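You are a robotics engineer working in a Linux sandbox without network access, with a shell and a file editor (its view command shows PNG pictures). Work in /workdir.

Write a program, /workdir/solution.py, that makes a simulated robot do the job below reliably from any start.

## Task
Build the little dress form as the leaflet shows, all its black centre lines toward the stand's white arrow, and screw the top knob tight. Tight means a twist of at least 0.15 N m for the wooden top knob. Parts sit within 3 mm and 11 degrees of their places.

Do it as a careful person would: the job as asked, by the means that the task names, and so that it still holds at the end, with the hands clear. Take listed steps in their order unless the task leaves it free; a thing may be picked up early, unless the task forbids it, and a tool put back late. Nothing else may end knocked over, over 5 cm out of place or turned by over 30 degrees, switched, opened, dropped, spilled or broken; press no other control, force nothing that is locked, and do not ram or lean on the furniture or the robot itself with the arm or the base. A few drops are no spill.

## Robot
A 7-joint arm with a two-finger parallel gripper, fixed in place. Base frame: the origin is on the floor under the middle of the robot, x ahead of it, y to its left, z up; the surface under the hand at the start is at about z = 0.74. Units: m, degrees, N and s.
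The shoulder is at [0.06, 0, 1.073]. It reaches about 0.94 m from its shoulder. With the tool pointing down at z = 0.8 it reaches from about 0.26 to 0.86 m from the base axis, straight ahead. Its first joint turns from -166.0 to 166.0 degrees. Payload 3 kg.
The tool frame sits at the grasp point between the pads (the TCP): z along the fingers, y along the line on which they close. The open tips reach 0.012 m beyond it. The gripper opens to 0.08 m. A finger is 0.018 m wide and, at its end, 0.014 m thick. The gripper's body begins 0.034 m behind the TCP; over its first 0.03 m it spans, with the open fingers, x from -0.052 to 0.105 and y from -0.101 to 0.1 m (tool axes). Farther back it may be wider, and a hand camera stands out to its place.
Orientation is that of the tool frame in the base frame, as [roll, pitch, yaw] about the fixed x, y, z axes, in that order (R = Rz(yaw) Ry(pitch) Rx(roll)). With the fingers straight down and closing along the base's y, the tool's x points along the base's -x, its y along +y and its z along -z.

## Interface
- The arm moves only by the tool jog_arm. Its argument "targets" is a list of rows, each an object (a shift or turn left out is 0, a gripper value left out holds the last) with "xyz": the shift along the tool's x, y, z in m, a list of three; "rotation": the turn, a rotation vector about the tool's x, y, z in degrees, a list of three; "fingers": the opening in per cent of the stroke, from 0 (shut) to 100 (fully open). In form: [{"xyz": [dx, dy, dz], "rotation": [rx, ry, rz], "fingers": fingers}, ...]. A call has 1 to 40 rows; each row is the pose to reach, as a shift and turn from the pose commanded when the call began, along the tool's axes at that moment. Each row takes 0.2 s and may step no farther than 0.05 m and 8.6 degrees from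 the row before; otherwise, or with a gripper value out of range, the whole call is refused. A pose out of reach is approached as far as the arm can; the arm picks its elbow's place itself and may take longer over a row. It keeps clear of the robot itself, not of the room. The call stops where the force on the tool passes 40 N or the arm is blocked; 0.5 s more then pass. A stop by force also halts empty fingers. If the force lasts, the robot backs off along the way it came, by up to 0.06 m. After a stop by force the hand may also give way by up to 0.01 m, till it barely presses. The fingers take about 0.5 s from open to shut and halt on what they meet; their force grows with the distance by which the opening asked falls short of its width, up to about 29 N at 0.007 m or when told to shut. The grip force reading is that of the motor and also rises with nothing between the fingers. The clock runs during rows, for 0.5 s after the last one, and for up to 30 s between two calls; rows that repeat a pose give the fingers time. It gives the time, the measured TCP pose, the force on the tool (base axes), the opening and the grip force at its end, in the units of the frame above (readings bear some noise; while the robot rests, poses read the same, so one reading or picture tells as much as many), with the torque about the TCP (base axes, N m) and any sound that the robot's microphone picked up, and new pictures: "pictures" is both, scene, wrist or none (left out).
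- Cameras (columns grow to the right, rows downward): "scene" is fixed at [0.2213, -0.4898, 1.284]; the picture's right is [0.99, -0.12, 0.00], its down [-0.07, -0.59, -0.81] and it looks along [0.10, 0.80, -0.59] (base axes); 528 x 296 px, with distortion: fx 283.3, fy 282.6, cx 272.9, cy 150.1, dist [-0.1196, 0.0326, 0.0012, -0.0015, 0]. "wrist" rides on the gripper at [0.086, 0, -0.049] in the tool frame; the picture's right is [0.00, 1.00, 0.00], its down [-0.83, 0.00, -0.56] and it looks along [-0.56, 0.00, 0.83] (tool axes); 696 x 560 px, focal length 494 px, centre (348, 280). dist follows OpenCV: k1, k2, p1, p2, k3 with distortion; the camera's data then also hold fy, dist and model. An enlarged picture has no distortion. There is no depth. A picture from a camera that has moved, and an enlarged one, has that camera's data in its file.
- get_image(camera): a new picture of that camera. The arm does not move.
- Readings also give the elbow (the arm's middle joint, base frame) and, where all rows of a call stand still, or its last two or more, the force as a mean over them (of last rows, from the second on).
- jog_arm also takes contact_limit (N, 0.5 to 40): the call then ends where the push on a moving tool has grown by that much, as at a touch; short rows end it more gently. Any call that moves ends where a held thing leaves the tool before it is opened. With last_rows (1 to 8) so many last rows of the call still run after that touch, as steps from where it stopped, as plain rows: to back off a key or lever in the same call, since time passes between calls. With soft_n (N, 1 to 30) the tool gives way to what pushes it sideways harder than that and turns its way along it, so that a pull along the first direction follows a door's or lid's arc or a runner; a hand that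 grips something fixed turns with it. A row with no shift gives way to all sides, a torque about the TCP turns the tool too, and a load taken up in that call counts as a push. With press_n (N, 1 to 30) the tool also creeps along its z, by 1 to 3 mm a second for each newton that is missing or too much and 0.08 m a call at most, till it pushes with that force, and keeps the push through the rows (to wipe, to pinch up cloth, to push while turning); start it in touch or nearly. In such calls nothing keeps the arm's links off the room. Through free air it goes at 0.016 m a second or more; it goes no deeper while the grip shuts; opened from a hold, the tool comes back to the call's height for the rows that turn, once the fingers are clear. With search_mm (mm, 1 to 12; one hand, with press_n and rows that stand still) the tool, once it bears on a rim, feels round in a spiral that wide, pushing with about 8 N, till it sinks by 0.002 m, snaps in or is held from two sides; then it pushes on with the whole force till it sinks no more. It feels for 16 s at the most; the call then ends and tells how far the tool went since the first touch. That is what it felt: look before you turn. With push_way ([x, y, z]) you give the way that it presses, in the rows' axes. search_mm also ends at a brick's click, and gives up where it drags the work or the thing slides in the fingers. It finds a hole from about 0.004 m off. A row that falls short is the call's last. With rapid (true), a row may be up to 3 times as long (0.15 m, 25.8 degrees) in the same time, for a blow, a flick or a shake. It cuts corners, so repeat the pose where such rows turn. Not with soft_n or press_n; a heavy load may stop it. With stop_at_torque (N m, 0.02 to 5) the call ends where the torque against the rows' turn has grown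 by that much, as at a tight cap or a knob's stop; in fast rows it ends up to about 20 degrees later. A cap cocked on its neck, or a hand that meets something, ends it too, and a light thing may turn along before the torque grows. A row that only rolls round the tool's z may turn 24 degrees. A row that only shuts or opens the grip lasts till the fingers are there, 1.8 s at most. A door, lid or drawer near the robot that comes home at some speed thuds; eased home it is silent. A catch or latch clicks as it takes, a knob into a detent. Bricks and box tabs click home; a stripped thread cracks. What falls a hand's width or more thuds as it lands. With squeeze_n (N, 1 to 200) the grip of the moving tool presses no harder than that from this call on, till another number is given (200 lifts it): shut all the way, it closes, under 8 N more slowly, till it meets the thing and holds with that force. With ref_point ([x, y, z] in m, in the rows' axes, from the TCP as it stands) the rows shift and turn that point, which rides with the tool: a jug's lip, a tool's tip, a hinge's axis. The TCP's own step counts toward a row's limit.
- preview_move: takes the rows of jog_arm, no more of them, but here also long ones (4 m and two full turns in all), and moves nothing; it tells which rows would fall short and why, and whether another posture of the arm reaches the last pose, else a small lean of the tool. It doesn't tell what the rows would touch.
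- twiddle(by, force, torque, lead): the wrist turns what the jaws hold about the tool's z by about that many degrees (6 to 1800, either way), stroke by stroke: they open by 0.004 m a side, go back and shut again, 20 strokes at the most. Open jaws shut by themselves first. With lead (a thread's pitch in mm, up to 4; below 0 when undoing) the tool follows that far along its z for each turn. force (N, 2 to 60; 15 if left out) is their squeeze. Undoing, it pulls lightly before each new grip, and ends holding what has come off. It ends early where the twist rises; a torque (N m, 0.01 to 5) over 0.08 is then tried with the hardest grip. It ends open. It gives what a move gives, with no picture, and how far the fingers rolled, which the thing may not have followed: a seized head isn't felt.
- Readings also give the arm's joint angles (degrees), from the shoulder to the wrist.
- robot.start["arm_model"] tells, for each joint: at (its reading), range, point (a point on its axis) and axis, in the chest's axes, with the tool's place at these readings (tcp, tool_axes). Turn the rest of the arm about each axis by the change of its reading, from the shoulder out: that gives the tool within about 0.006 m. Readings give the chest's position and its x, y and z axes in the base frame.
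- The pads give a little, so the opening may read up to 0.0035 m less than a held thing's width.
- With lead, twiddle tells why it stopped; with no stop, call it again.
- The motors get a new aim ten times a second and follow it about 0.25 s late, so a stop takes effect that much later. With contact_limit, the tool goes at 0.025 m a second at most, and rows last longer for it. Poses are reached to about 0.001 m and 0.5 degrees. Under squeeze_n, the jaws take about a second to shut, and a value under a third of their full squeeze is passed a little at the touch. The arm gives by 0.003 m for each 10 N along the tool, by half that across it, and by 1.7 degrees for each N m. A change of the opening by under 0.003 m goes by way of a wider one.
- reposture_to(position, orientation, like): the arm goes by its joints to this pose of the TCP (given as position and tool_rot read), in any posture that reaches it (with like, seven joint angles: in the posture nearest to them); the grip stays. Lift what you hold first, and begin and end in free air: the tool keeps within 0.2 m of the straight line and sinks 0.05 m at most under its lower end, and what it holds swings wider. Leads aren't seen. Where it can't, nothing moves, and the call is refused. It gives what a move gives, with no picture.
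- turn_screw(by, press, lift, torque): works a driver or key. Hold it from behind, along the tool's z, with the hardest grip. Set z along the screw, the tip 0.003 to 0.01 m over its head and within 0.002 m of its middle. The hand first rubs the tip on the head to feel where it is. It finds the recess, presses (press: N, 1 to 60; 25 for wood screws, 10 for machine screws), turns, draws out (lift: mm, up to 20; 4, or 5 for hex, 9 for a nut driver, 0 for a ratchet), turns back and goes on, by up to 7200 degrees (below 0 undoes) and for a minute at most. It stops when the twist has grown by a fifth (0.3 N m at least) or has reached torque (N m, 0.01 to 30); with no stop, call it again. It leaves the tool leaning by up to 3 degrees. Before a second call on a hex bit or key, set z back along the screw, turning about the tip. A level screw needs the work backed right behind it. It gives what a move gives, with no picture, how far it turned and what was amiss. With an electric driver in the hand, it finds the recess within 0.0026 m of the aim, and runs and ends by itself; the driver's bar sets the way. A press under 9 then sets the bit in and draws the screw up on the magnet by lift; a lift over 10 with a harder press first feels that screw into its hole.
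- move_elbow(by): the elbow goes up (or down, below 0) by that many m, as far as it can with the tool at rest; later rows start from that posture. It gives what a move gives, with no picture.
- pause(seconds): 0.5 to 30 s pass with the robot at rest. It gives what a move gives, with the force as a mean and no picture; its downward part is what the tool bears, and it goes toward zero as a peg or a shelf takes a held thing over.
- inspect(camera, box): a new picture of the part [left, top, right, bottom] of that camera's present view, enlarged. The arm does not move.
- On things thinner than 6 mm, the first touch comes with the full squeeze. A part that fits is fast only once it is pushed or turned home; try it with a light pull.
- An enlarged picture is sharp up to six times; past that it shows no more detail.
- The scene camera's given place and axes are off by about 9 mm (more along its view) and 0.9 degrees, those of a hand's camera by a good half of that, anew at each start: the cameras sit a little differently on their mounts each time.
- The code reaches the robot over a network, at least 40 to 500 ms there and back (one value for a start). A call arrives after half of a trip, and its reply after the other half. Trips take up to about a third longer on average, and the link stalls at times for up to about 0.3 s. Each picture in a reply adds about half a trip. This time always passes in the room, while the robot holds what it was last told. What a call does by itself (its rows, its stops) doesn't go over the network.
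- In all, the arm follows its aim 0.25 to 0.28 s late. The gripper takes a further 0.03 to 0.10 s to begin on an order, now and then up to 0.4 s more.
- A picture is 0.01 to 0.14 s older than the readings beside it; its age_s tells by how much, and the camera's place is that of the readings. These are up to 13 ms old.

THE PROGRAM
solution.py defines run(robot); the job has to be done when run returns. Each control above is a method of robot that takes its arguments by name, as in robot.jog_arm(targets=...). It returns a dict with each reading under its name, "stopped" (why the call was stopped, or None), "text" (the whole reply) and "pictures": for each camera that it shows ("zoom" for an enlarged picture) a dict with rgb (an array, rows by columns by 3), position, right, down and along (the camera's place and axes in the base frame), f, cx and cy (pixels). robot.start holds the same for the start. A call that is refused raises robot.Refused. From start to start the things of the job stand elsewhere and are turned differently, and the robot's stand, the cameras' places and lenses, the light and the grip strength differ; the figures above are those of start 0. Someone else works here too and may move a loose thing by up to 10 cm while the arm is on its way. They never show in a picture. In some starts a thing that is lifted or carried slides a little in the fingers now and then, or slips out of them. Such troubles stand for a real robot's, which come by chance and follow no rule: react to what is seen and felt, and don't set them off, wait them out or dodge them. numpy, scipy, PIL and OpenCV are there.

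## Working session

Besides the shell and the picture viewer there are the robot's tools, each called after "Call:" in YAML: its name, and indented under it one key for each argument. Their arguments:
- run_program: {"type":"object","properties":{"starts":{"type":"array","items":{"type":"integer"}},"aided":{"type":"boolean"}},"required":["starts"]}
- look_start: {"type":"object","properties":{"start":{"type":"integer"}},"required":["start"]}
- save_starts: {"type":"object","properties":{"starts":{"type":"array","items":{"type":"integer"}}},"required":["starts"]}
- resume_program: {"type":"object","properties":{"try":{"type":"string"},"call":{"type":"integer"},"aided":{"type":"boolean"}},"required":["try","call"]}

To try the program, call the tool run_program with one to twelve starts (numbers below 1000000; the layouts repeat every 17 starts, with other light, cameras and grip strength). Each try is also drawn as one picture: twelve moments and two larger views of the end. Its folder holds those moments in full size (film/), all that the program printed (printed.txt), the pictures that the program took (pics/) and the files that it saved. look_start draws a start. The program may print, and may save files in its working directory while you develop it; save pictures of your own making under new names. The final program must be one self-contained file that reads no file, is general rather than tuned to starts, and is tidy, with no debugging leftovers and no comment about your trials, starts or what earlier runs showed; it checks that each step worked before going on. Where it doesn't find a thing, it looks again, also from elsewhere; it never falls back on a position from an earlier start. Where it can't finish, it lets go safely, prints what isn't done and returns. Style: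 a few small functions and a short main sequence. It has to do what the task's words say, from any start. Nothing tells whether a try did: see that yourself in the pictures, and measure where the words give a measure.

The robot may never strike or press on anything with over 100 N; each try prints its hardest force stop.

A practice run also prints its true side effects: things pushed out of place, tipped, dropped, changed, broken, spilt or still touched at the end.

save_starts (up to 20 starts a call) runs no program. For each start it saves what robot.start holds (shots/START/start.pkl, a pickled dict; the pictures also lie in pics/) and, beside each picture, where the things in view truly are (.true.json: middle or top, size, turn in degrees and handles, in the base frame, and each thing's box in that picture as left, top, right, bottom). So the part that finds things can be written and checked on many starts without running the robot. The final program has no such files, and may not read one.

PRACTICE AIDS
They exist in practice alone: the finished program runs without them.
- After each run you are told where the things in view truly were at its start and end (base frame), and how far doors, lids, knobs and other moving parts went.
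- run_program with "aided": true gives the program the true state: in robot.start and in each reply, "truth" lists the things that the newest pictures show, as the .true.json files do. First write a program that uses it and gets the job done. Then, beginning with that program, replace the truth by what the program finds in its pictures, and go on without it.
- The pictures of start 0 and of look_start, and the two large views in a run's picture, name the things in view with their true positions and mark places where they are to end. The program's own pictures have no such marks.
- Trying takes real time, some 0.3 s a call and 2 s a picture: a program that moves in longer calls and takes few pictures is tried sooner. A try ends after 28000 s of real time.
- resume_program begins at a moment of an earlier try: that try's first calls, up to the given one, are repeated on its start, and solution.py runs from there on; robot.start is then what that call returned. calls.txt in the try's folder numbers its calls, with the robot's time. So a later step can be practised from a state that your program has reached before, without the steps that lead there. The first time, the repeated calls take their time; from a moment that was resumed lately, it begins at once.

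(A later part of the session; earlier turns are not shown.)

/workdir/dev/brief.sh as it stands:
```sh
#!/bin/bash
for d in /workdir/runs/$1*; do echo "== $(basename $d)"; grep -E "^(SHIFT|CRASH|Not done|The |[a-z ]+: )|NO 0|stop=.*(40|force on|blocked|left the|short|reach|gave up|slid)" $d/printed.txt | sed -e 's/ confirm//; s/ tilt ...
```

Call:
run_program:
  starts: [141,142,143,144,145,146,147,148,149,150,151,152]

```text
start 141: the program ran to its end; ended at 1514 s after 633 calls; force stops 0; side effects: none; picture: runs/045_start141/film.png
truly, at the start (base frame, m): form stand middle [0.496, 0.479, 0.864], turned -108.0 degrees; brass seat ring middle [0.589, 0.28, 0.751], turned 163.0 degrees; hip section middle [0.275, 0.435, 0.758], turned 70.0 degrees; waist section middle [0.688, 0.45, 0.756], turned 73.0 degrees; rib section middle [0.269, 0.626, 0.754], turned 74.0 degrees; chest section middle [0.714, 0.122, 0.756], turned 144.0 degrees; shoulder section middle [0.397, 0.649, 0.755], turned -38.0 degrees; neck section middle [0.141, 0.61, 0.75], turned -27.0 degrees; steel neck ring middle [0.656, 0.259, 0.751], turned 163.0 degrees; padded arm middle [0.829, 0.343, 0.835], turned -18.0 degrees; padded arm middle [0.77, 0.363, 0.835], turned 162.0 degrees; wooden top knob middle [0.252, 0.784, 0.755], turned 35.0 degrees; thick washer middle [0.051, 0.701, 0.755], turned -45.0 degrees; thick washer middle [0.091, 0.741, 0.755], turned -45.0 degrees; washer rest middle [0.071, 0.721, 0.748], turned -45.0 degrees; yellow fly weight middle [0.166, 0.81, 0.753], turned 135.0 degrees
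truly, at the end (base frame, m): form stand middle [0.495, 0.478, 0.864], turned -109.0 degrees; hip section middle [0.495, 0.478, 0.814], turned -110.0 degrees; waist section middle [0.495, 0.478, 0.848], turned -110.0 degrees; chest section middle [0.495, 0.478, 0.908], turned -110.0 degrees; shoulder section middle [0.495, 0.478, 0.938], turned -110.0 degrees; neck section middle [0.495, 0.478, 0.963], turned -112.0 degrees; steel neck ring middle [0.494, 0.479, 0.976], turned -23.0 degrees; padded arm middle [0.515, 0.532, 0.884], turned 69.0 degrees; padded arm middle [0.475, 0.424, 0.884], turned -110.0 degrees; wooden top knob middle [0.495, 0.478, 0.995], turned 49.0 degrees; dress form leaflet middle [0.489, 0.798, 0.873], turned -42.0 degrees; ring rest middle [0.62, 0.27, 0.744], turned -17.0 degrees; arm rest middle [0.786, 0.324, 0.82], turned -38.0 degrees

start 142: the program ran to its end; ended at 1358 s after 508 calls; force stops 0; side effects: none; picture: runs/045_start142/film.png
truly, at the start (base frame, m): form stand middle [0.555, 0.48, 0.864], turned -116.0 degrees; brass seat ring middle [0.505, 0.279, 0.751], turned 115.0 degrees; hip section middle [0.354, 0.464, 0.758], turned 142.0 degrees; waist section middle [0.32, 0.341, 0.756], turned 122.0 degrees; rib section middle [0.142, 0.646, 0.754], turned -92.0 degrees; chest section middle [0.747, 0.18, 0.756], turned 101.0 degrees; shoulder section middle [0.367, 0.579, 0.755], turned -45.0 degrees; neck section middle [0.297, 0.664, 0.75], turned 138.0 degrees; steel neck ring middle [0.534, 0.215, 0.751], turned 115.0 degrees; padded arm middle [0.698, 0.352, 0.835], turned -59.0 degrees; padded arm middle [0.666, 0.405, 0.835], turned 121.0 degrees; wooden top knob middle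 [0.385, 0.284, 0.755], turned -99.0 degrees
truly, at the end (base frame, m): form stand middle [0.556, 0.48, 0.864], turned -116.0 degrees; hip section middle [0.556, 0.48, 0.814], turned -117.0 degrees; waist section middle [0.556, 0.48, 0.848], turned -117.0 degrees; rib section middle [0.556, 0.48, 0.878], turned -117.0 degrees; chest section middle [0.556, 0.48, 0.908], turned -118.0 degrees; shoulder section middle [0.556, 0.48, 0.938], turned -118.0 degrees; neck section middle [0.556, 0.48, 0.963], turned -119.0 degrees; steel neck ring middle [0.557, 0.481, 0.976], turned -30.0 degrees; padded arm middle [0.583, 0.531, 0.884], turned 63.0 degrees; padded arm middle [0.529, 0.429, 0.884], turned -118.0 degrees; wooden top knob middle [0.556, 0.48, 0.995], turned -4.0 degrees; arm rest middle [0.682, 0.359, 0.82], turned -78.0 degrees; ring rest middle [0.519, 0.25, 0.744], turned -65.0 degrees

start 143: the program ran to its end; ended at 1263 s after 532 calls; force stops 0; side effects: none; picture: runs/045_start143/film.png
truly, at the start (base frame, m): form stand middle [0.472, 0.108, 0.864], turned -156.0 degrees; brass seat ring middle [0.591, 0.221, 0.751], turned 125.0 degrees; hip section middle [0.335, 0.365, 0.758], turned 176.0 degrees; waist section middle [0.607, 0.019, 0.756], turned -31.0 degrees; rib section middle [0.511, 0.334, 0.754], turned -103.0 degrees; chest section middle [0.783, 0.081, 0.756], turned -154.0 degrees; shoulder section middle [0.374, 0.512, 0.755], turned -114.0 degrees; neck section middle [0.313, 0.255, 0.75], turned -2.0 degrees; steel neck ring middle [0.631, 0.163, 0.751], turned 125.0 degrees; padded arm middle [0.793, 0.226, 0.835], turned -15.0 degrees; padded arm middle [0.733, 0.243, 0.835], turned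 165.0 degrees; wooden top knob middle [0.223, 0.393, 0.755], turned -128.0 degrees; ring rest middle [0.609, 0.194, 0.744], turned -55.0 degrees; arm rest middle [0.763, 0.235, 0.82], turned -15.0 degrees
truly, at the end (base frame, m): form stand middle [0.486, 0.148, 0.864], turned -152.0 degrees; hip section middle [0.486, 0.148, 0.814], turned -152.0 degrees; waist section middle [0.487, 0.148, 0.848], turned -152.0 degrees; rib section middle [0.486, 0.148, 0.878], turned -152.0 degrees; chest section middle [0.486, 0.148, 0.907], turned -152.0 degrees; shoulder section middle [0.486, 0.148, 0.938], turned -153.0 degrees; neck section middle [0.486, 0.148, 0.963], turned -154.0 degrees; steel neck ring middle [0.486, 0.149, 0.976], turned -6.0 degrees; padded arm middle [0.537, 0.174, 0.884], turned 27.0 degrees; padded arm middle [0.435, 0.122, 0.884], turned -153.0 degrees; wooden top knob middle [0.486, 0.148, 0.995], turned -153.0 degrees; ring rest middle [0.609, 0.194, 0.744], turned -55.0 degrees; arm rest middle [0.762, 0.233, 0.82], turned -35.0 degrees

start 144: the program ran to its end; ended at 2251 s after 856 calls; force stops 0; side effects: none; picture: runs/045_start144/film.png
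truly, at the start (base frame, m): form stand middle [0.775, 0.421, 0.864], turned 49.0 degrees; brass seat ring middle [0.658, 0.338, 0.751], turned 143.0 degrees; hip section middle [0.3, 0.403, 0.758], turned -171.0 degrees; waist section middle [0.618, 0.069, 0.756], turned 77.0 degrees; rib section middle [0.498, 0.36, 0.754], turned -168.0 degrees; chest section middle [0.846, 0.077, 0.756], turned -38.0 degrees; shoulder section middle [0.426, 0.531, 0.755], turned -155.0 degrees; neck section middle [0.399, 0.294, 0.75], turned 90.0 degrees; steel neck ring middle [0.714, 0.295, 0.751], turned 143.0 degrees; padded arm middle [0.815, 0.221, 0.835], turned -36.0 degrees; padded arm middle [0.765, 0.257, 0.835], turned 144.0 degrees; wooden top knob middle [0.577, 0.447, 0.755], turned 174.0 degrees; dress form leaflet middle [0.546, 0.68, 0.873], turned -45.0 degrees; yellow fly weight middle [0.202, 0.704, 0.753], turned 135.0 degrees; washer rest middle [0.106, 0.615, 0.748], turned -45.0 degrees; ring rest middle [0.684, 0.318, 0.744], turned -37.0 degrees
truly, at the end (base frame, m): form stand middle [0.25, 0.502, 0.864], turned 49.0 degrees; hip section middle [0.25, 0.502, 0.814], turned 48.0 degrees; waist section middle [0.25, 0.502, 0.848], turned 52.0 degrees; rib section middle [0.25, 0.502, 0.878], turned 47.0 degrees; chest section middle [0.25, 0.502, 0.908], turned 48.0 degrees; shoulder section middle [0.25, 0.502, 0.938], turned 48.0 degrees; neck section middle [0.25, 0.502, 0.963], turned 46.0 degrees; steel neck ring middle [0.251, 0.502, 0.976], turned -26.0 degrees; padded arm middle [0.289, 0.545, 0.884], turned 48.0 degrees; padded arm middle [0.391, 0.485, 0.748], turned 124.0 degrees; wooden top knob middle [0.25, 0.502, 0.995],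 turned -109.0 degrees; thick washer middle [0.086, 0.595, 0.755], turned -45.0 degrees; thick washer middle [0.126, 0.635, 0.755], turned -45.0 degrees; washer rest middle [0.106, 0.615, 0.748], turned -45.0 degrees; yellow fly weight middle [0.202, 0.704, 0.753], turned 135.0 degrees; black thumb nut middle [0.078, 0.686, 0.747], turned 135.0 degrees

start 145: the program ran to its end; ended at 1487 s after 621 calls; force stops 0; side effects: none; picture: runs/045_start145/film.png
truly, at the start (base frame, m): form stand middle [0.537, 0.347, 0.864], turned 56.0 degrees; brass seat ring middle [0.489, 0.159, 0.751], turned 115.0 degrees; hip section middle [0.393, 0.24, 0.758], turned 5.0 degrees; waist section middle [0.652, -0.016, 0.756], turned -102.0 degrees; rib section middle [0.136, 0.486, 0.754], turned 60.0 degrees; chest section middle [0.707, 0.125, 0.756], turned 0.0 degrees; shoulder section middle [0.463, 0.501, 0.755], turned -47.0 degrees; neck section middle [0.313, 0.443, 0.75], turned -136.0 degrees; steel neck ring middle [0.518, 0.095, 0.751], turned 115.0 degrees; padded arm middle [0.801, 0.23, 0.835], turned -8.0 degrees; padded arm middle [0.74, 0.239, 0.835], turned 172.0 degrees; wooden top knob middle [0.447, 0.067, 0.755], turned -41.0 degrees; ring rest middle [0.502, 0.129, 0.744], turned -65.0 degrees; arm rest middle [0.77, 0.234, 0.82], turned -8.0 degrees; dress form leaflet middle [0.51, 0.656, 0.873], turned -46.0 degrees
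truly, at the end (base frame, m): form stand middle [0.538, 0.348, 0.864], turned 59.0 degrees; hip section middle [0.538, 0.348, 0.814], turned 58.0 degrees; waist section middle [0.538, 0.348, 0.848], turned 58.0 degrees; rib section middle [0.538, 0.348, 0.878], turned 58.0 degrees; chest section middle [0.538, 0.348, 0.908], turned 60.0 degrees; shoulder section middle [0.538, 0.348, 0.938], turned 60.0 degrees; neck section middle [0.538, 0.348, 0.963], turned 57.0 degrees; steel neck ring middle [0.538, 0.348, 0.976], turned -25.0 degrees; padded arm middle [0.508, 0.298, 0.884], turned -121.0 degrees; padded arm middle [0.567, 0.398, 0.884], turned 60.0 degrees; wooden top knob middle [0.538, 0.348, 0.995], turned 103.0 degrees; arm rest middle [0.751, 0.228, 0.82], turned -27.0 degrees; dress form leaflet middle [0.51, 0.656, 0.873], turned -46.0 degrees; ring rest middle [0.502, 0.129, 0.744], turned -65.0 degrees

start 146: the program ran to its end; ended at 2638 s after 1039 calls; force stops 0; side effects: none; picture: runs/045_start146/film.png
truly, at the start (base frame, m): form stand middle [0.653, 0.442, 0.864], turned 141.0 degrees; brass seat ring middle [0.646, 0.261, 0.751], turned 133.0 degrees; hip section middle [0.386, 0.407, 0.758], turned 175.0 degrees; waist section middle [0.524, 0.316, 0.756], turned 166.0 degrees; rib section middle [0.255, 0.655, 0.754], turned 73.0 degrees; chest section middle [0.574, 0.176, 0.756], turned 17.0 degrees; shoulder section middle [0.347, 0.557, 0.755], turned -173.0 degrees; neck section middle [0.253, 0.456, 0.75], turned -42.0 degrees; steel neck ring middle [0.694, 0.209, 0.751], turned 133.0 degrees; padded arm middle [0.816, 0.304, 0.835], turned -82.0 degrees; padded arm middle [0.808, 0.365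, 0.835], turned 98.0 degrees; wooden top knob middle [0.582, 0.522, 0.755], turned 29.0 degrees
truly, at the end (base frame, m): form stand middle [0.653, 0.442, 0.864], turned 141.0 degrees; hip section middle [0.653, 0.442, 0.814], turned 140.0 degrees; waist section middle [0.653, 0.442, 0.848], turned 140.0 degrees; chest section middle [0.653, 0.442, 0.908], turned 138.0 degrees; shoulder section middle [0.653, 0.442, 0.939], turned 137.0 degrees; neck section middle [0.653, 0.442, 0.963], turned 138.0 degrees; steel neck ring middle [0.653, 0.442, 0.976], turned -15.0 degrees; padded arm middle [0.61, 0.481, 0.884], turned 137.0 degrees; padded arm middle [0.695, 0.403, 0.884], turned -43.0 degrees; wooden top knob middle [0.653, 0.442, 0.995], turned 32.0 degrees; arm rest middle [0.824, 0.303, 0.82], turned -24.0 degrees; ring rest middle [0.668, 0.237, 0.744], turned -47.0 degrees; dress form leaflet middle [0.532, 0.753, 0.873], turned -45.0 degrees

start 147: the program ran to its end; ended at 1269 s after 483 calls; force stops 0; side effects: none; picture: runs/045_start147/film.png
truly, at the start (base frame, m): form stand middle [0.472, 0.338, 0.864], turned -126.0 degrees; brass seat ring middle [0.592, 0.191, 0.751], turned 148.0 degrees; hip section middle [0.35, 0.207, 0.758], turned 11.0 degrees; waist section middle [0.656, 0.386, 0.756], turned -26.0 degrees; rib section middle [0.263, 0.335, 0.754], turned 73.0 degrees; chest section middle [0.517, 0.098, 0.756], turned -7.0 degrees; shoulder section middle [0.178, 0.612, 0.755], turned 69.0 degrees; neck section middle [0.317, 0.514, 0.75], turned -111.0 degrees; steel neck ring middle [0.651, 0.155, 0.751], turned 148.0 degrees; padded arm middle [0.761, 0.256, 0.835], turned -20.0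 degrees; padded arm middle [0.702, 0.277, 0.835], turned 160.0 degrees; wooden top knob middle [0.376, 0.399, 0.755], turned -140.0 degrees
truly, at the end (base frame, m): form stand middle [0.46, 0.354, 0.864], turned -124.0 degrees; hip section middle [0.46, 0.354, 0.814], turned -128.0 degrees; waist section middle [0.46, 0.354, 0.848], turned -128.0 degrees; rib section middle [0.46, 0.354, 0.878], turned -126.0 degrees; chest section middle [0.46, 0.354, 0.908], turned -127.0 degrees; shoulder section middle [0.46, 0.353, 0.938], turned -127.0 degrees; neck section middle [0.46, 0.354, 0.963], turned -129.0 degrees; steel neck ring middle [0.46, 0.354, 0.976], turned -11.0 degrees; padded arm middle [0.494, 0.4, 0.884], turned 53.0 degrees; padded arm middle [0.425, 0.307, 0.884], turned -127.0 degrees; wooden top knob middle [0.46, 0.354, 0.995], turned -94.0 degrees; dress form leaflet middle [0.433, 0.646, 0.873], turned -44.0 degrees; arm rest middle [0.731, 0.266, 0.82], turned -20.0 degrees

start 148: the program ran to its end; ended at 1147 s after 403 calls; force stops 0; side effects: none; picture: runs/045_start148/film.png
truly, at the start (base frame, m): form stand middle [0.33, 0.518, 0.864], turned -118.0 degrees; brass seat ring middle [0.388, 0.385, 0.751], turned 146.0 degrees; hip section middle [0.181, 0.65, 0.758], turned 52.0 degrees; waist section middle [0.685, 0.431, 0.756], turned 115.0 degrees; rib section middle [0.021, 0.647, 0.754], turned 177.0 degrees; chest section middle [0.486, 0.182, 0.756], turned -129.0 degrees; shoulder section middle [0.219, 0.757, 0.755], turned 131.0 degrees; neck section middle [0.241, 0.421, 0.75], turned 69.0 degrees; steel neck ring middle [0.446, 0.346, 0.751], turned 146.0 degrees; padded arm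 middle [0.534, 0.446, 0.835], turned -81.0 degrees; padded arm middle [0.524, 0.508, 0.835], turned 99.0 degrees; wooden top knob middle [0.375, 0.241, 0.755], turned 1.0 degrees; arm rest middle [0.529, 0.477, 0.82], turned -81.0 degrees; ring rest middle [0.415, 0.367, 0.744], turned -34.0 degrees
truly, at the end (base frame, m): form stand middle [0.33, 0.518, 0.864], turned -117.0 degrees; hip section middle [0.33, 0.518, 0.814], turned -119.0 degrees; chest section middle [0.33, 0.518, 0.908], turned -119.0 degrees; shoulder section middle [0.33, 0.518, 0.938], turned -119.0 degrees; neck section middle [0.33, 0.518, 0.963], turned -121.0 degrees; steel neck ring middle [0.329, 0.518, 0.976], turned -84.0 degrees; padded arm middle [0.358, 0.569, 0.884], turned 61.0 degrees; padded arm middle [0.302, 0.468, 0.884], turned -119.0 degrees; wooden top knob middle [0.33, 0.518, 0.995], turned 110.0 degrees; ring rest middle [0.415, 0.367, 0.744], turned -34.0 degrees; dress form leaflet middle [0.356, 0.879, 0.873], turned -45.0 degrees

start 149: the program ran to its end; ended at 1133 s after 462 calls; force stops 0; side effects: none; picture: runs/045_start149/film.png
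truly, at the start (base frame, m): form stand middle [0.501, 0.534, 0.864], turned -64.0 degrees; brass seat ring middle [0.421, 0.425, 0.751], turned 139.0 degrees; hip section middle [0.157, 0.719, 0.758], turned -26.0 degrees; waist section middle [0.341, 0.344, 0.756], turned -99.0 degrees; rib section middle [0.248, 0.575, 0.754], turned 170.0 degrees; chest section middle [0.727, 0.327, 0.756], turned -137.0 degrees; shoulder section middle [0.283, 0.448, 0.755], turned -135.0 degrees; neck section middle [0.203, 0.492, 0.75], turned 58.0 degrees; steel neck ring middle [0.474, 0.379, 0.751], turned 139.0 degrees; padded arm middle [0.678, 0.444, 0.835], turned -36.0 degrees; padded arm middle [0.628, 0.48, 0.835], turned 144.0 degrees; wooden top knob middle [0.096, 0.53, 0.755], turned -108.0 degrees; ring rest middle [0.445, 0.404, 0.744], turned -41.0 degrees; arm rest middle [0.653, 0.462, 0.82], turned -36.0 degrees
truly, at the end (base frame, m): form stand middle [0.497, 0.536, 0.864], turned -61.0 degrees; hip section middle [0.497, 0.536, 0.814], turned -62.0 degrees; waist section middle [0.497, 0.536, 0.848], turned -62.0 degrees; rib section middle [0.497, 0.536, 0.878], turned -62.0 degrees; chest section middle [0.497, 0.536, 0.907], turned -62.0 degrees; shoulder section middle [0.496, 0.536, 0.938], turned -62.0 degrees; neck section middle [0.497, 0.536, 0.963], turned -63.0 degrees; steel neck ring middle [0.497, 0.535, 0.976], turned -95.0 degrees; padded arm middle [0.469, 0.587, 0.884], turned 118.0 degrees; padded arm middle [0.524, 0.486, 0.884], turned -62.0 degrees; wooden top knob middle [0.497, 0.536, 0.995], turned -109.0 degrees; arm rest middle [0.652, 0.463, 0.82], turned -56.0 degrees; ring rest middle [0.445, 0.404, 0.744], turned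 -41.0 degrees; dress form leaflet middle [0.359, 0.842, 0.873], turned -40.0 degrees

start 150: the program ran to its end; ended at 1743 s after 686 calls; force stops 0; side effects: none; picture: runs/045_start150/film.png
truly, at the start (base frame, m): form stand middle [0.58, 0.298, 0.864], turned 66.0 degrees; brass seat ring middle [0.647, 0.168, 0.751], turned 112.0 degrees; hip section middle [0.343, 0.529, 0.758], turned 66.0 degrees; waist section middle [0.489, 0.452, 0.756], turned 146.0 degrees; rib section middle [0.216, 0.406, 0.754], turned -162.0 degrees; chest section middle [0.596, 0.042, 0.756], turned 162.0 degrees; shoulder section middle [0.441, 0.221, 0.755], turned 140.0 degrees; neck section middle [0.3, 0.349, 0.75], turned -147.0 degrees; steel neck ring middle [0.674, 0.103, 0.751], turned 112.0 degrees; padded arm middle [0.843, 0.127, 0.835], turned -78.0 degrees; padded arm middle [0.83, 0.188, 0.835], turned 102.0 degrees; wooden top knob middle [0.259, 0.594, 0.755], turned -14.0 degrees; ring rest middle [0.66, 0.138, 0.744], turned -68.0 degrees
truly, at the end (base frame, m): form stand middle [0.58, 0.3, 0.864], turned 66.0 degrees; hip section middle [0.58, 0.3, 0.814], turned 65.0 degrees; waist section middle [0.58, 0.3, 0.848], turned 65.0 degrees; rib section middle [0.58, 0.3, 0.878], turned 65.0 degrees; chest section middle [0.58, 0.3, 0.908], turned 64.0 degrees; shoulder section middle [0.58, 0.3, 0.938], turned 64.0 degrees; neck section middle [0.58, 0.3, 0.963], turned 63.0 degrees; steel neck ring middle [0.58, 0.3, 0.976], turned -43.0 degrees; padded arm middle [0.555, 0.248, 0.884], turned -116.0 degrees; padded arm middle [0.605, 0.352, 0.884], turned 64.0 degrees; wooden top knob middle [0.58, 0.3, 0.995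], turned 64.0 degrees; ring rest middle [0.66, 0.138, 0.744], turned -68.0 degrees; dress form leaflet middle [0.533, 0.632, 0.873], turned -45.0 degrees; arm rest middle [0.838, 0.157, 0.82], turned -79.0 degrees

start 151: the program ran to its end; ended at 1489 s after 637 calls; force stops 0; side effects: none; picture: runs/045_start151/film.png
truly, at the start (base frame, m): form stand middle [0.436, 0.54, 0.864], turned -137.0 degrees; brass seat ring middle [0.516, 0.319, 0.751], turned 136.0 degrees; hip section middle [0.37, 0.397, 0.758], turned -137.0 degrees; waist section middle [0.449, 0.213, 0.756], turned -118.0 degrees; rib section middle [0.181, 0.512, 0.754], turned 40.0 degrees; chest section middle [0.584, 0.47, 0.756], turned 148.0 degrees; shoulder section middle [0.343, 0.66, 0.755], turned -54.0 degrees; neck section middle [0.248, 0.611, 0.75], turned 118.0 degrees; steel neck ring middle [0.566, 0.27, 0.751], turned 136.0 degrees; padded arm middle [0.754, 0.282, 0.835], turned -68.0 degrees; padded arm middle [0.73, 0.339, 0.835], turned 112.0 degrees; wooden top knob middle [0.249, 0.4, 0.755], turned -124.0 degrees; ring rest middle [0.539, 0.296, 0.744], turned -44.0 degrees
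truly, at the end (base frame, m): form stand middle [0.436, 0.54, 0.864], turned -137.0 degrees; brass seat ring middle [0.476, 0.462, 0.743], turned -135.0 degrees; hip section middle [0.37, 0.397, 0.758], turned -137.0 degrees; waist section middle [0.449, 0.213, 0.756], turned -118.0 degrees; rib section middle [0.181, 0.512, 0.754], turned 40.0 degrees; chest section middle [0.584, 0.47, 0.756], turned 148.0 degrees; shoulder section middle [0.343, 0.66, 0.755], turned -54.0 degrees; neck section middle [0.248, 0.611, 0.75], turned 118.0 degrees; steel neck ring middle [0.566, 0.27, 0.751], turned 136.0 degrees; padded arm middle [0.754, 0.282, 0.835], turned -68.0 degrees; padded arm middle [0.73, 0.339, 0.835], turned 112.0 degrees; wooden top knob middle [0.249, 0.4, 0.755], turned -124.0 degrees; ring rest middle [0.539, 0.296, 0.744], turned -44.0 degrees; arm rest middle [0.742, 0.31, 0.82], turned -68.0 degrees

start 152: the program ran to its end; ended at 811 s after 260 calls; force stops 0; side effects: none; picture: runs/045_start152/film.png
truly, at the start (base frame, m): form stand middle [0.456, 0.276, 0.864], turned -82.0 degrees; brass seat ring middle [0.549, 0.145, 0.751], turned 129.0 degrees; hip section middle [0.293, 0.333, 0.758], turned -123.0 degrees; waist section middle [0.515, 0.024, 0.756], turned -104.0 degrees; rib section middle [0.325, 0.459, 0.754], turned 125.0 degrees; chest section middle [0.675, -0.028, 0.756], turned 171.0 degrees; shoulder section middle [0.13, 0.457, 0.755], turned 16.0 degrees; neck section middle [0.229, 0.419, 0.75], turned 180.0 degrees; steel neck ring middle [0.594, 0.091, 0.751], turned 129.0 degrees; padded arm middle [0.649, 0.184, 0.835], turned -72.0 degrees; padded arm middle [0.63, 0.243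, 0.835], turned 108.0 degrees; wooden top knob middle [0.312, 0.225, 0.755], turned 83.0 degrees; dress form leaflet middle [0.462, 0.588, 0.873], turned -49.0 degrees; yellow fly weight middle [0.131, 0.633, 0.753], turned 135.0 degrees; washer rest middle [0.035, 0.544, 0.748], turned -45.0 degrees; yellow fly weight middle [0.187, 0.689, 0.753], turned 135.0 degrees
truly, at the end (base frame, m): form stand middle [0.456, 0.276, 0.864], turned -82.0 degrees; brass seat ring middle [0.549, 0.145, 0.751], turned 129.0 degrees; hip section middle [0.293, 0.333, 0.758], turned -123.0 degrees; waist section middle [0.515, 0.024, 0.756], turned -104.0 degrees; rib section middle [0.325, 0.459, 0.754], turned 125.0 degrees; chest section middle [0.675, -0.028, 0.756], turned 171.0 degrees; shoulder section middle [0.13, 0.457, 0.755], turned 16.0 degrees; neck section middle [0.229, 0.419, 0.75], turned 180.0 degrees; steel neck ring middle [0.594, 0.091, 0.751], turned 129.0 degrees; padded arm middle [0.649, 0.184, 0.835], turned -72.0 degrees; padded arm middle [0.63, 0.243, 0.835], turned 108.0 degrees; wooden top knob middle [0.312, 0.225, 0.755], turned 83.0 degrees; arm rest middle [0.64, 0.213, 0.82], turned -72.0 degrees; ring rest middle [0.57, 0.12, 0.744], turned -51.0 degrees; dress form leaflet middle [0.462, 0.588, 0.873], turned -49.0 degrees
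```

```bash
cd /workdir; cat dev/n4.out; W=150 dev/brief.sh 045 | grep -v "NO 0" 
```

```text
34 L0 47s [stand 60mm turn 0 lean 0 lift 0.012 @36s] bra:-35s92/12 hip:-22s69/12 [waist 0mm turn 45 lean 0 lift 0.012 @42s] wai:-22s37/12 rib:-22/12 che:-22/12 sho:-22/5 nec:0/12 ste:-8/12 kno:0/12 fir:8h180/8 sec:8h165/5
36 L2 31s [stand 130mm turn 0 lean -8 lift 0.012 @9s] bra:-35s92/12 hip:-22s69/12 wai:0s46/5 rib:-22/12 che:0s44/12 sho:0s22/12 nec:0/12 ste:0/12 [knob 20mm turn 0 lean -8 lift 0.012 @31s] kno:0/12 fir:8h180/8 sec:8h180/8
37 L3 18s bra:-35s92/12 hip:-22s69/12 wai:-22s37/12 rib:-22/12 che:-22/12 [shoulder 20mm turn 0 lean 0 lift 0 @16s] sho:-8s21/12 nec:0/12 ste:0/12 kno:0/12 fir:8h180/8 sec:8h180/8
38 L4 6s bra:-35s92/8 hip:-22s69/12 wai:-22s37/12 rib:-22/12 che:-22/12 sho:-8s21/12 nec:0/12 ste:0/12 kno:0/12 fir:8h180/8 sec:8h180/8
35 L1 105s [stand 20mm turn 0 lean 0 lift 0.012 @18s] bra:-35s92/8 hip:-22s69/12 wai:-8s42/5 rib:-22/12 [chest 130mm turn 0 lean -42 lift 0 @61s] che:-8s43/12 sho:0s22/12 nec:0/12 ste:0/12 kno:0/12 fir:8h180/8 [arm rest 100mm turn -20 lean -22 lift 0.012 @102s] sec:8h180/8 [arm rest 80mm turn 20 lean -8 lift 0.012 @105s]
40 L6 27s bra:-35s92/12 hip:-15s72/8 wai:-15s40/8 rib:-28/12 che:0s44/12 sho:0s22/12 nec:0/12 ste:0/12 kno:0/12 [arm rest 20mm turn -0 lean 0 lift 0.012 @26s] fir:8h180/8 sec:8h180/8
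41 L7 235s [stand 40mm turn 0 lean 0 lift 0.012 @13s] bra:-35s92/12 hip:-22s69/12 wai:-28s35/12 rib:-22/12 che:0s44/12 sho:0s22/12 nec:0/12 ste:-28/5 kno:0/12 fir:8h180/8 [arm rest 0mm turn -20 lean 0 lift 0.012 @233s] sec:8h180/8
39 L5 425s bra:-35s92/12 hip:-8s74/5 [waist 80mm turn 0 lean -8 lift 0 @33s] wai:-42s32/8 rib:0s76/12 che:0s44/12 [shoulder 20mm turn 0 lean 0 lift 0 @94s] sho:0s22/12 nec:0/12 ste:0/12 [knob 20mm turn -0 lean -8 lift 0.012 @352s] kno:0/12 fir:8h180/8 [arm rest 60mm turn -20 lean -15 lift 0.012 @417s] sec:8h165/5 [arm rest 40mm turn 0 lean 0 lift 0.012 @425s]
43 L9 341s bra:-35s92/12 hip:-22s69/12 wai:-22s37/12 rib:-22/12 che:22s42/5 [shoulder 40mm turn 0 lean 0 lift 0 @237s] sho:-8s21/8 nec:0/12 ste:0/12 kno:0/12 fir:8h180/8 [arm rest 20mm turn -20 lean 0 lift 0.012 @339s] sec:8h180/8
44 L10 348s bra:-35s92/12 hip:-22s69/12 wai:-22s37/12 rib:-22/12 che:-22/12 sho:0s22/12 nec:0/12 ste:0/12 [knob 60mm turn -0 lean -35 lift 0.012 @326s] kno:0/8 [arm rest 40mm turn 20 lean 8 lift 0.012 @343s] fir:8h165/5 sec:15h165/8 [arm rest 20mm turn 0 lean -15 lift 0.012 @348s]
42 L8 863s [stand 280mm turn 0 lean 15 lift 0.028 @103s] bra:-35s92/12 [stand 80mm turn 0 lean 0 lift 0.012 @553s] hip:-22s69/12 [waist 0mm turn -135 lean 0 lift 0.055 @580s] wai:-22s37/12 rib:-22/12 [chest 20mm turn 0 lean -8 lift 0 @670s] che:-8s43/12 sho:0s22/12 nec:0/12 [ring rest 40mm turn 0 lean 15 lift 0 @803s] ste:22/5 kno:0/12 [arm rest 20mm turn -20 lean 0 lift 0.012 @849s] fir:22h165/5 [arm rest 20mm turn -0 lean -8 lift 0.012 @861s] sec:8h180/8 [ring rest 20mm turn -0 lean 8 lift 0 @863s]
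45 L11 53s bra:-35s92/8 hip:-8s74/5 [waist 40mm turn -45 lean -8 lift 0.012 @35s] wai:-8s42/5 rib:0s76/12 che:-22/12 sho:0s22/12 nec:0/12 ste:0/12 kno:0/12 fir:8h180/8 sec:8h180/8
46 L12 40s bra:-35s92/8 hip:-22s69/12 wai:-22s37/12 rib:-22/12 che:-22/12 sho:0s22/8 nec:8/12 ste:0/12 kno:0/12 fir:-28h0/5 sec:8h180/8
47 L13 18s bra:-35s92/12 hip:-22s69/12 wai:-22s37/12 rib:-22/12 che:8s43/8 sho:0s22/12 nec:0/12 ste:0/12 kno:0/12 fir:8h165/5 [arm rest 0mm turn -20 lean 0 lift 0.012 @18s] sec:-28h0/5
48 L14 30s bra:-35s92/12 hip:-22s69/12 [waist 20mm turn 0 lean 0 lift 0 @10s] wai:-22s37/12 rib:0s76/12 che:-22/12 sho:0s22/12 nec:0/12 ste:-8/12 kno:0/12 [arm rest 0mm turn 20 lean 0 lift 0.012 @24s] fir:15h165/8 [arm rest 0mm turn -20 lean 0 lift 0.012 @30s] sec:8h180/8
49 L15 24s bra:-35s92/12 hip:-22s69/12 wai:-22s37/12 rib:-22/12 che:-22/12 [shoulder 20mm turn -0 lean 0 lift 0 @20s] sho:-8s21/8 nec:0/12 ste:0/12 kno:0/12 fir:8h180/8 sec:8h180/8
50 L16 175s !!brass ring hip:-22s69/12 wai:-22s37/12 rib:-22/12 che:-22/12 sho:0s22/12 nec:0/12 ste:22/8 kno:0/12 fir:8h180/5 sec:-28h0/5
== 045_start141
SHIFT waist (687.5,449.8,740.0) yaw -17.0 -> (636.8,388.0,740.0) yaw -17.0 tilt 0.0 lift 0 lean 8
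SHIFTED (637.4,388.0,740.0) yaw -17.1
chest: the chest is no longer where it was
SHIFT shoulder (397.1,649.3,740.0) yaw -128.1 -> (387.9,631.5,740.0) yaw -128.1 tilt 0.0 lift 0 lean 0
SHIFTED (387.8,632.3,740.0) yaw -127.9
SHIFT knob (251.2,784.1,740.0) yaw -18.9 -> (246.5,764.7,740.0) yaw -18.9 tilt 0.0 lift 0.012 lean 8
SHIFTED (245.4,764.3,740.0) yaw 51.0
SHIFT arm rest (799.3,353.2,740.0) yaw 162.0 -> (745.2,327.3,740.0) yaw 142.0 tilt 0.0 lift 0.012 lean 15
SHIFTED (744.7,326.6,740.0) yaw 141.9
SHIFT arm rest (744.1,326.9,740.0) yaw 142.1 -> (784.0,323.8,740.0) yaw 142.1 tilt 0.0 lift 0.012 lean 0
SHIFTED (785.6,323.9,740.0) yaw 142.6
The dress form is built.
== 045_start142
knob: the knob is no longer where it was
SHIFT arm rest (681.7,378.9,740.0) yaw 121.4 -> (682.2,358.9,740.0) yaw 101.4 tilt 0.0 lift 0.012 lean 0
SHIFTED (681.7,358.7,740.0) yaw 101.6
The dress form is built.
== 045_start143
SHIFT stand (472.0,107.6,740.0) yaw 114.4 -> (482.6,146.1,740.0) yaw 114.4 tilt 0.0 lift 0.012 lean 0
SHIFTED (483.5,144.4,740.0) yaw 114.5
waist: the waist is no longer where it was
SHIFT arm rest (763.2,234.5,740.0) yaw 165.4 -> (763.2,234.5,740.0) yaw 145.4 tilt 0.0 lift 0.012 lean 0
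SHIFTED (762.7,232.2,740.0) yaw 145.3
The dress form is built.
== 045_start144
SHIFT stand (775.6,421.3,740.0) yaw -41.8 -> (579.3,221.7,740.0) yaw -41.8 tilt 0.0 lift 0.028 lean 15
SHIFTED (577.3,224.2,740.0) yaw -42.4
SHIFT stand (577.2,224.0,740.0) yaw -41.8 -> (651.6,194.6,740.0) yaw -41.8 tilt 0.0 lift 0.012 lean 0
hip: it slipped out of the fingers
hip: the hip is no longer where it was
SHIFT stand (607.4,211.3,740.0) yaw -41.2 -> (249.4,500.1,740.0) yaw -41.2 tilt 0.0 lift 0.055 lean 0
SHIFTED (250.0,502.3,740.0) yaw -41.6
first arm: it slipped out of the fingers
first arm: a move was refused: row 11 steps farther than a row can; nothing moved
SHIFT arm rest (790.8,238.9,740.0) yaw 143.7 -> (790.8,238.9,740.0) yaw 123.7 tilt 0.0 lift 0.012 lean 0
first arm: a move was refused: row 11 steps farther than a row can; nothing moved
second arm: it, or the stand, is not to be seen
Not done: second arm.
== 045_start145
 #72 t=169 {} p=[406.9, 239.5, 940.1] F=[-0.8, 0.6, 1.0] gap=0.0 j7=19.8 stop= 9: the held thing left the tool
hip: it slipped out of the fingers
chest: the chest is no longer where it was
SHIFT shoulder (462.7,501.4,740.0) yaw -137.6 -> (437.6,470.2,740.0) yaw -137.6 tilt 0.0 lift 0 lean 0
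SHIFTED (437.4,472.5,740.0) yaw -137.5
 #326 t=742 {} p=[437.4, 474.4, 1046.2] F=[0.3, 0.1, 1.8] gap=0.0 j7=93.9 thud stop= 13: the held thing left the tool
shoulder: it slipped out of the fingers
SHIFT arm rest (770.5,234.9,740.0) yaw 172.4 -> (751.5,228.6,740.0) yaw 152.4 tilt 0.0 lift 0.012 lean 0
SHIFTED (750.7,227.6,740.0) yaw 152.5
The dress form is built.
== 045_start146
SHIFT knob (581.9,522.0,740.0) yaw -67.6 -> (539.4,564.4,740.0) yaw -67.6 tilt 0.0 lift 0.012 lean 35
SHIFTED (538.1,564.1,740.0) yaw -109.6
SHIFT arm rest (811.9,334.8,740.0) yaw 98.5 -> (788.4,302.4,740.0) yaw 118.5 tilt 0.0 lift 0.012 lean 10
SHIFTED (807.1,309.7,740.0) yaw -61.8
SHIFT arm rest (807.1,309.7,740.0) yaw -61.8 -> (807.1,309.7,740.0) yaw -81.8 tilt 0.0 lift 0.012 lean 6
SHIFTED (824.6,313.6,740.0) yaw -81.6
SHIFT arm rest (824.0,313.4,740.0) yaw -81.7 -> (787.0,298.2,740.0) yaw -61.7 tilt 0.0 lift 0.012 lean 16
SHIFTED (802.3,307.2,740.0) yaw -63.8
SHIFT arm rest (802.3,307.2,740.0) yaw -63.8 -> (790.1,291.3,740.0) yaw -63.8 tilt 0.0 lift 0.012 lean 6
SHIFTED (805.0,298.9,740.0) yaw -63.3
SHIFT arm rest (805.0,298.9,740.0) yaw -63.3 -> (792.7,283.2,740.0) yaw -63.3 tilt 0.0 lift 0.012 lean 6
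SHIFTED (808.4,291.9,740.0) yaw -63.7
SHIFT arm rest (808.4,291.9,740.0) yaw -63.7 -> (808.4,291.9,740.0) yaw -43.7 tilt 0.0 lift 0.012 lean 6
SHIFTED (823.7,302.8,740.0) yaw -43.5
second arm: there is still no room to take hold of it
SHIFT arm rest (823.9,302.5,740.0) yaw -43.6 -> (823.9,302.5,740.0) yaw -23.6 tilt 0.0 lift 0.012 lean 22
SHIFTED (824.8,303.0,740.0) yaw -24.2
arm rest: there is no room to take hold of it
arm rest: there is no room to take hold of it
arm rest: there is no room to take hold of it
arm rest: there is no room to take hold of it
arm rest: there is no room to take hold of it
arm rest: there is no room to take hold of it
arm rest: there is no room to take hold of it
arm rest: there is no room to take hold of it
arm rest: there is no room to take hold of it
Not done: the arm rest is not back in its place.
The dress form is built.
== 045_start147
SHIFT stand (472.0,338.1,740.0) yaw 144.6 -> (459.3,353.6,740.0) yaw 144.6 tilt 0.0 lift 0.012 lean 0
SHIFTED (460.3,353.4,740.0) yaw 144.1
SHIFT waist (656.1,385.3,740.0) yaw -116.1 -> (672.9,396.2,740.0) yaw -161.1 tilt 0.0 lift 0.012 lean 8
SHIFTED (672.6,395.5,740.0) yaw -161.4
SHIFT knob (375.7,399.4,740.0) yaw -23.1 -> (368.3,418.0,740.0) yaw -23.1 tilt 0.0 lift 0.012 lean 8
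SHIFTED (367.8,418.2,740.0) yaw -0.7
The dress form is built.
== 045_start148
chest: the stand is no longer where it was
The dress form is built.
== 045_start149
hip: the hip faces another way
SHIFT arm rest (652.9,462.0,740.0) yaw 144.4 -> (652.9,462.0,740.0) yaw 124.4 tilt 0.0 lift 0.012 lean 0
SHIFTED (651.5,463.4,740.0) yaw 124.3
The dress form is built.
== 045_start150
SHIFT waist (488.6,451.9,740.0) yaw 56.2 -> (474.8,437.3,740.0) yaw 56.2 tilt 0.0 lift 0 lean 0
SHIFTED (475.5,438.2,740.0) yaw 56.1
 #181 t=427 {} p=[217.4, 405.5, 878.2] F=[-1.8, -1.6, 3.6] gap=0.0 j7=-127.5 stop= 7: the held thing left the tool
rib: it slipped out of the fingers
shoulder: the shoulder is no longer where it was
shoulder: the shoulder faces another way
shoulder: the shoulder faces another way
SHIFT arm rest (836.8,157.1,740.0) yaw 101.4 -> (836.8,157.1,740.0) yaw 121.4 tilt 0.0 lift 0.012 lean 0
SHIFTED (836.5,157.1,740.0) yaw 121.0
SHIFT arm rest (836.8,157.1,740.0) yaw 121.0 -> (836.8,157.1,740.0) yaw 101.0 tilt 0.0 lift 0.012 lean 0
SHIFTED (837.9,156.9,740.0) yaw 101.0
The dress form is built.
== 045_start151
 #47 t=125 {} p=[489.6, 432.7, 1075.4] F=[-0.4, 0.1, 0.7] gap=0.0 j7=-56.2 thud stop= 13: the held thing left the tool
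brass ring: it slipped out of the fingers
brass ring: the fingers closed to 0 mm, not 43
SHIFT brass ring (498.4,457.0,740.0) yaw -3.6 -> (493.6,437.6,740.0) yaw -3.6 tilt 0.0 lift 0 lean 0
SHIFTED (494.1,438.5,740.0) yaw -18.1
brass ring: the fingers closed to 0 mm, not 41
brass ring: the fingers closed to 0 mm, not 41
SHIFT brass ring (500.6,447.7,740.0) yaw -57.5 -> (486.5,433.5,740.0) yaw -57.5 tilt 0.0 lift 0 lean 0
SHIFTED (488.1,434.9,740.0) yaw -72.2
brass ring: the fingers closed to 0 mm, not 39
brass ring: the fingers closed to 0 mm, not 43
SHIFT brass ring (481.3,462.4,740.0) yaw -44.1 -> (487.4,443.4,740.0) yaw -44.1 tilt 0.0 lift 0 lean 8
SHIFTED (487.3,446.2,740.0) yaw -66.3
brass ring: the fingers closed to 0 mm, not 39
brass ring: the fingers closed to 0 mm, not 39
SHIFT brass ring (484.8,460.7,740.0) yaw -103.4 -> (480.4,441.1,740.0) yaw -103.4 tilt 0.0 lift 0 lean 8
SHIFTED (481.0,442.2,740.0) yaw -118.4
brass ring: the fingers closed to 0 mm, not 43
Not done: brass ring, hip, waist, rib, chest, shoulder, neck, steel ring, knob, first arm, second arm.
== 045_start152
brass ring: there is no room to take hold of it
brass ring: there is no room to take hold of it
brass ring: there is no room to take hold of it
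brass ring: there is no room to take hold of it
brass ring: there is no room to take hold of it
brass ring: there is no room to take hold of it
brass ring: there is no room to take hold of it
brass ring: there is no room to take hold of it
brass ring: there is no room to take hold of it
Not done: brass ring, hip, waist, rib, chest, shoulder, neck, steel ring, knob, first arm, second arm.
```

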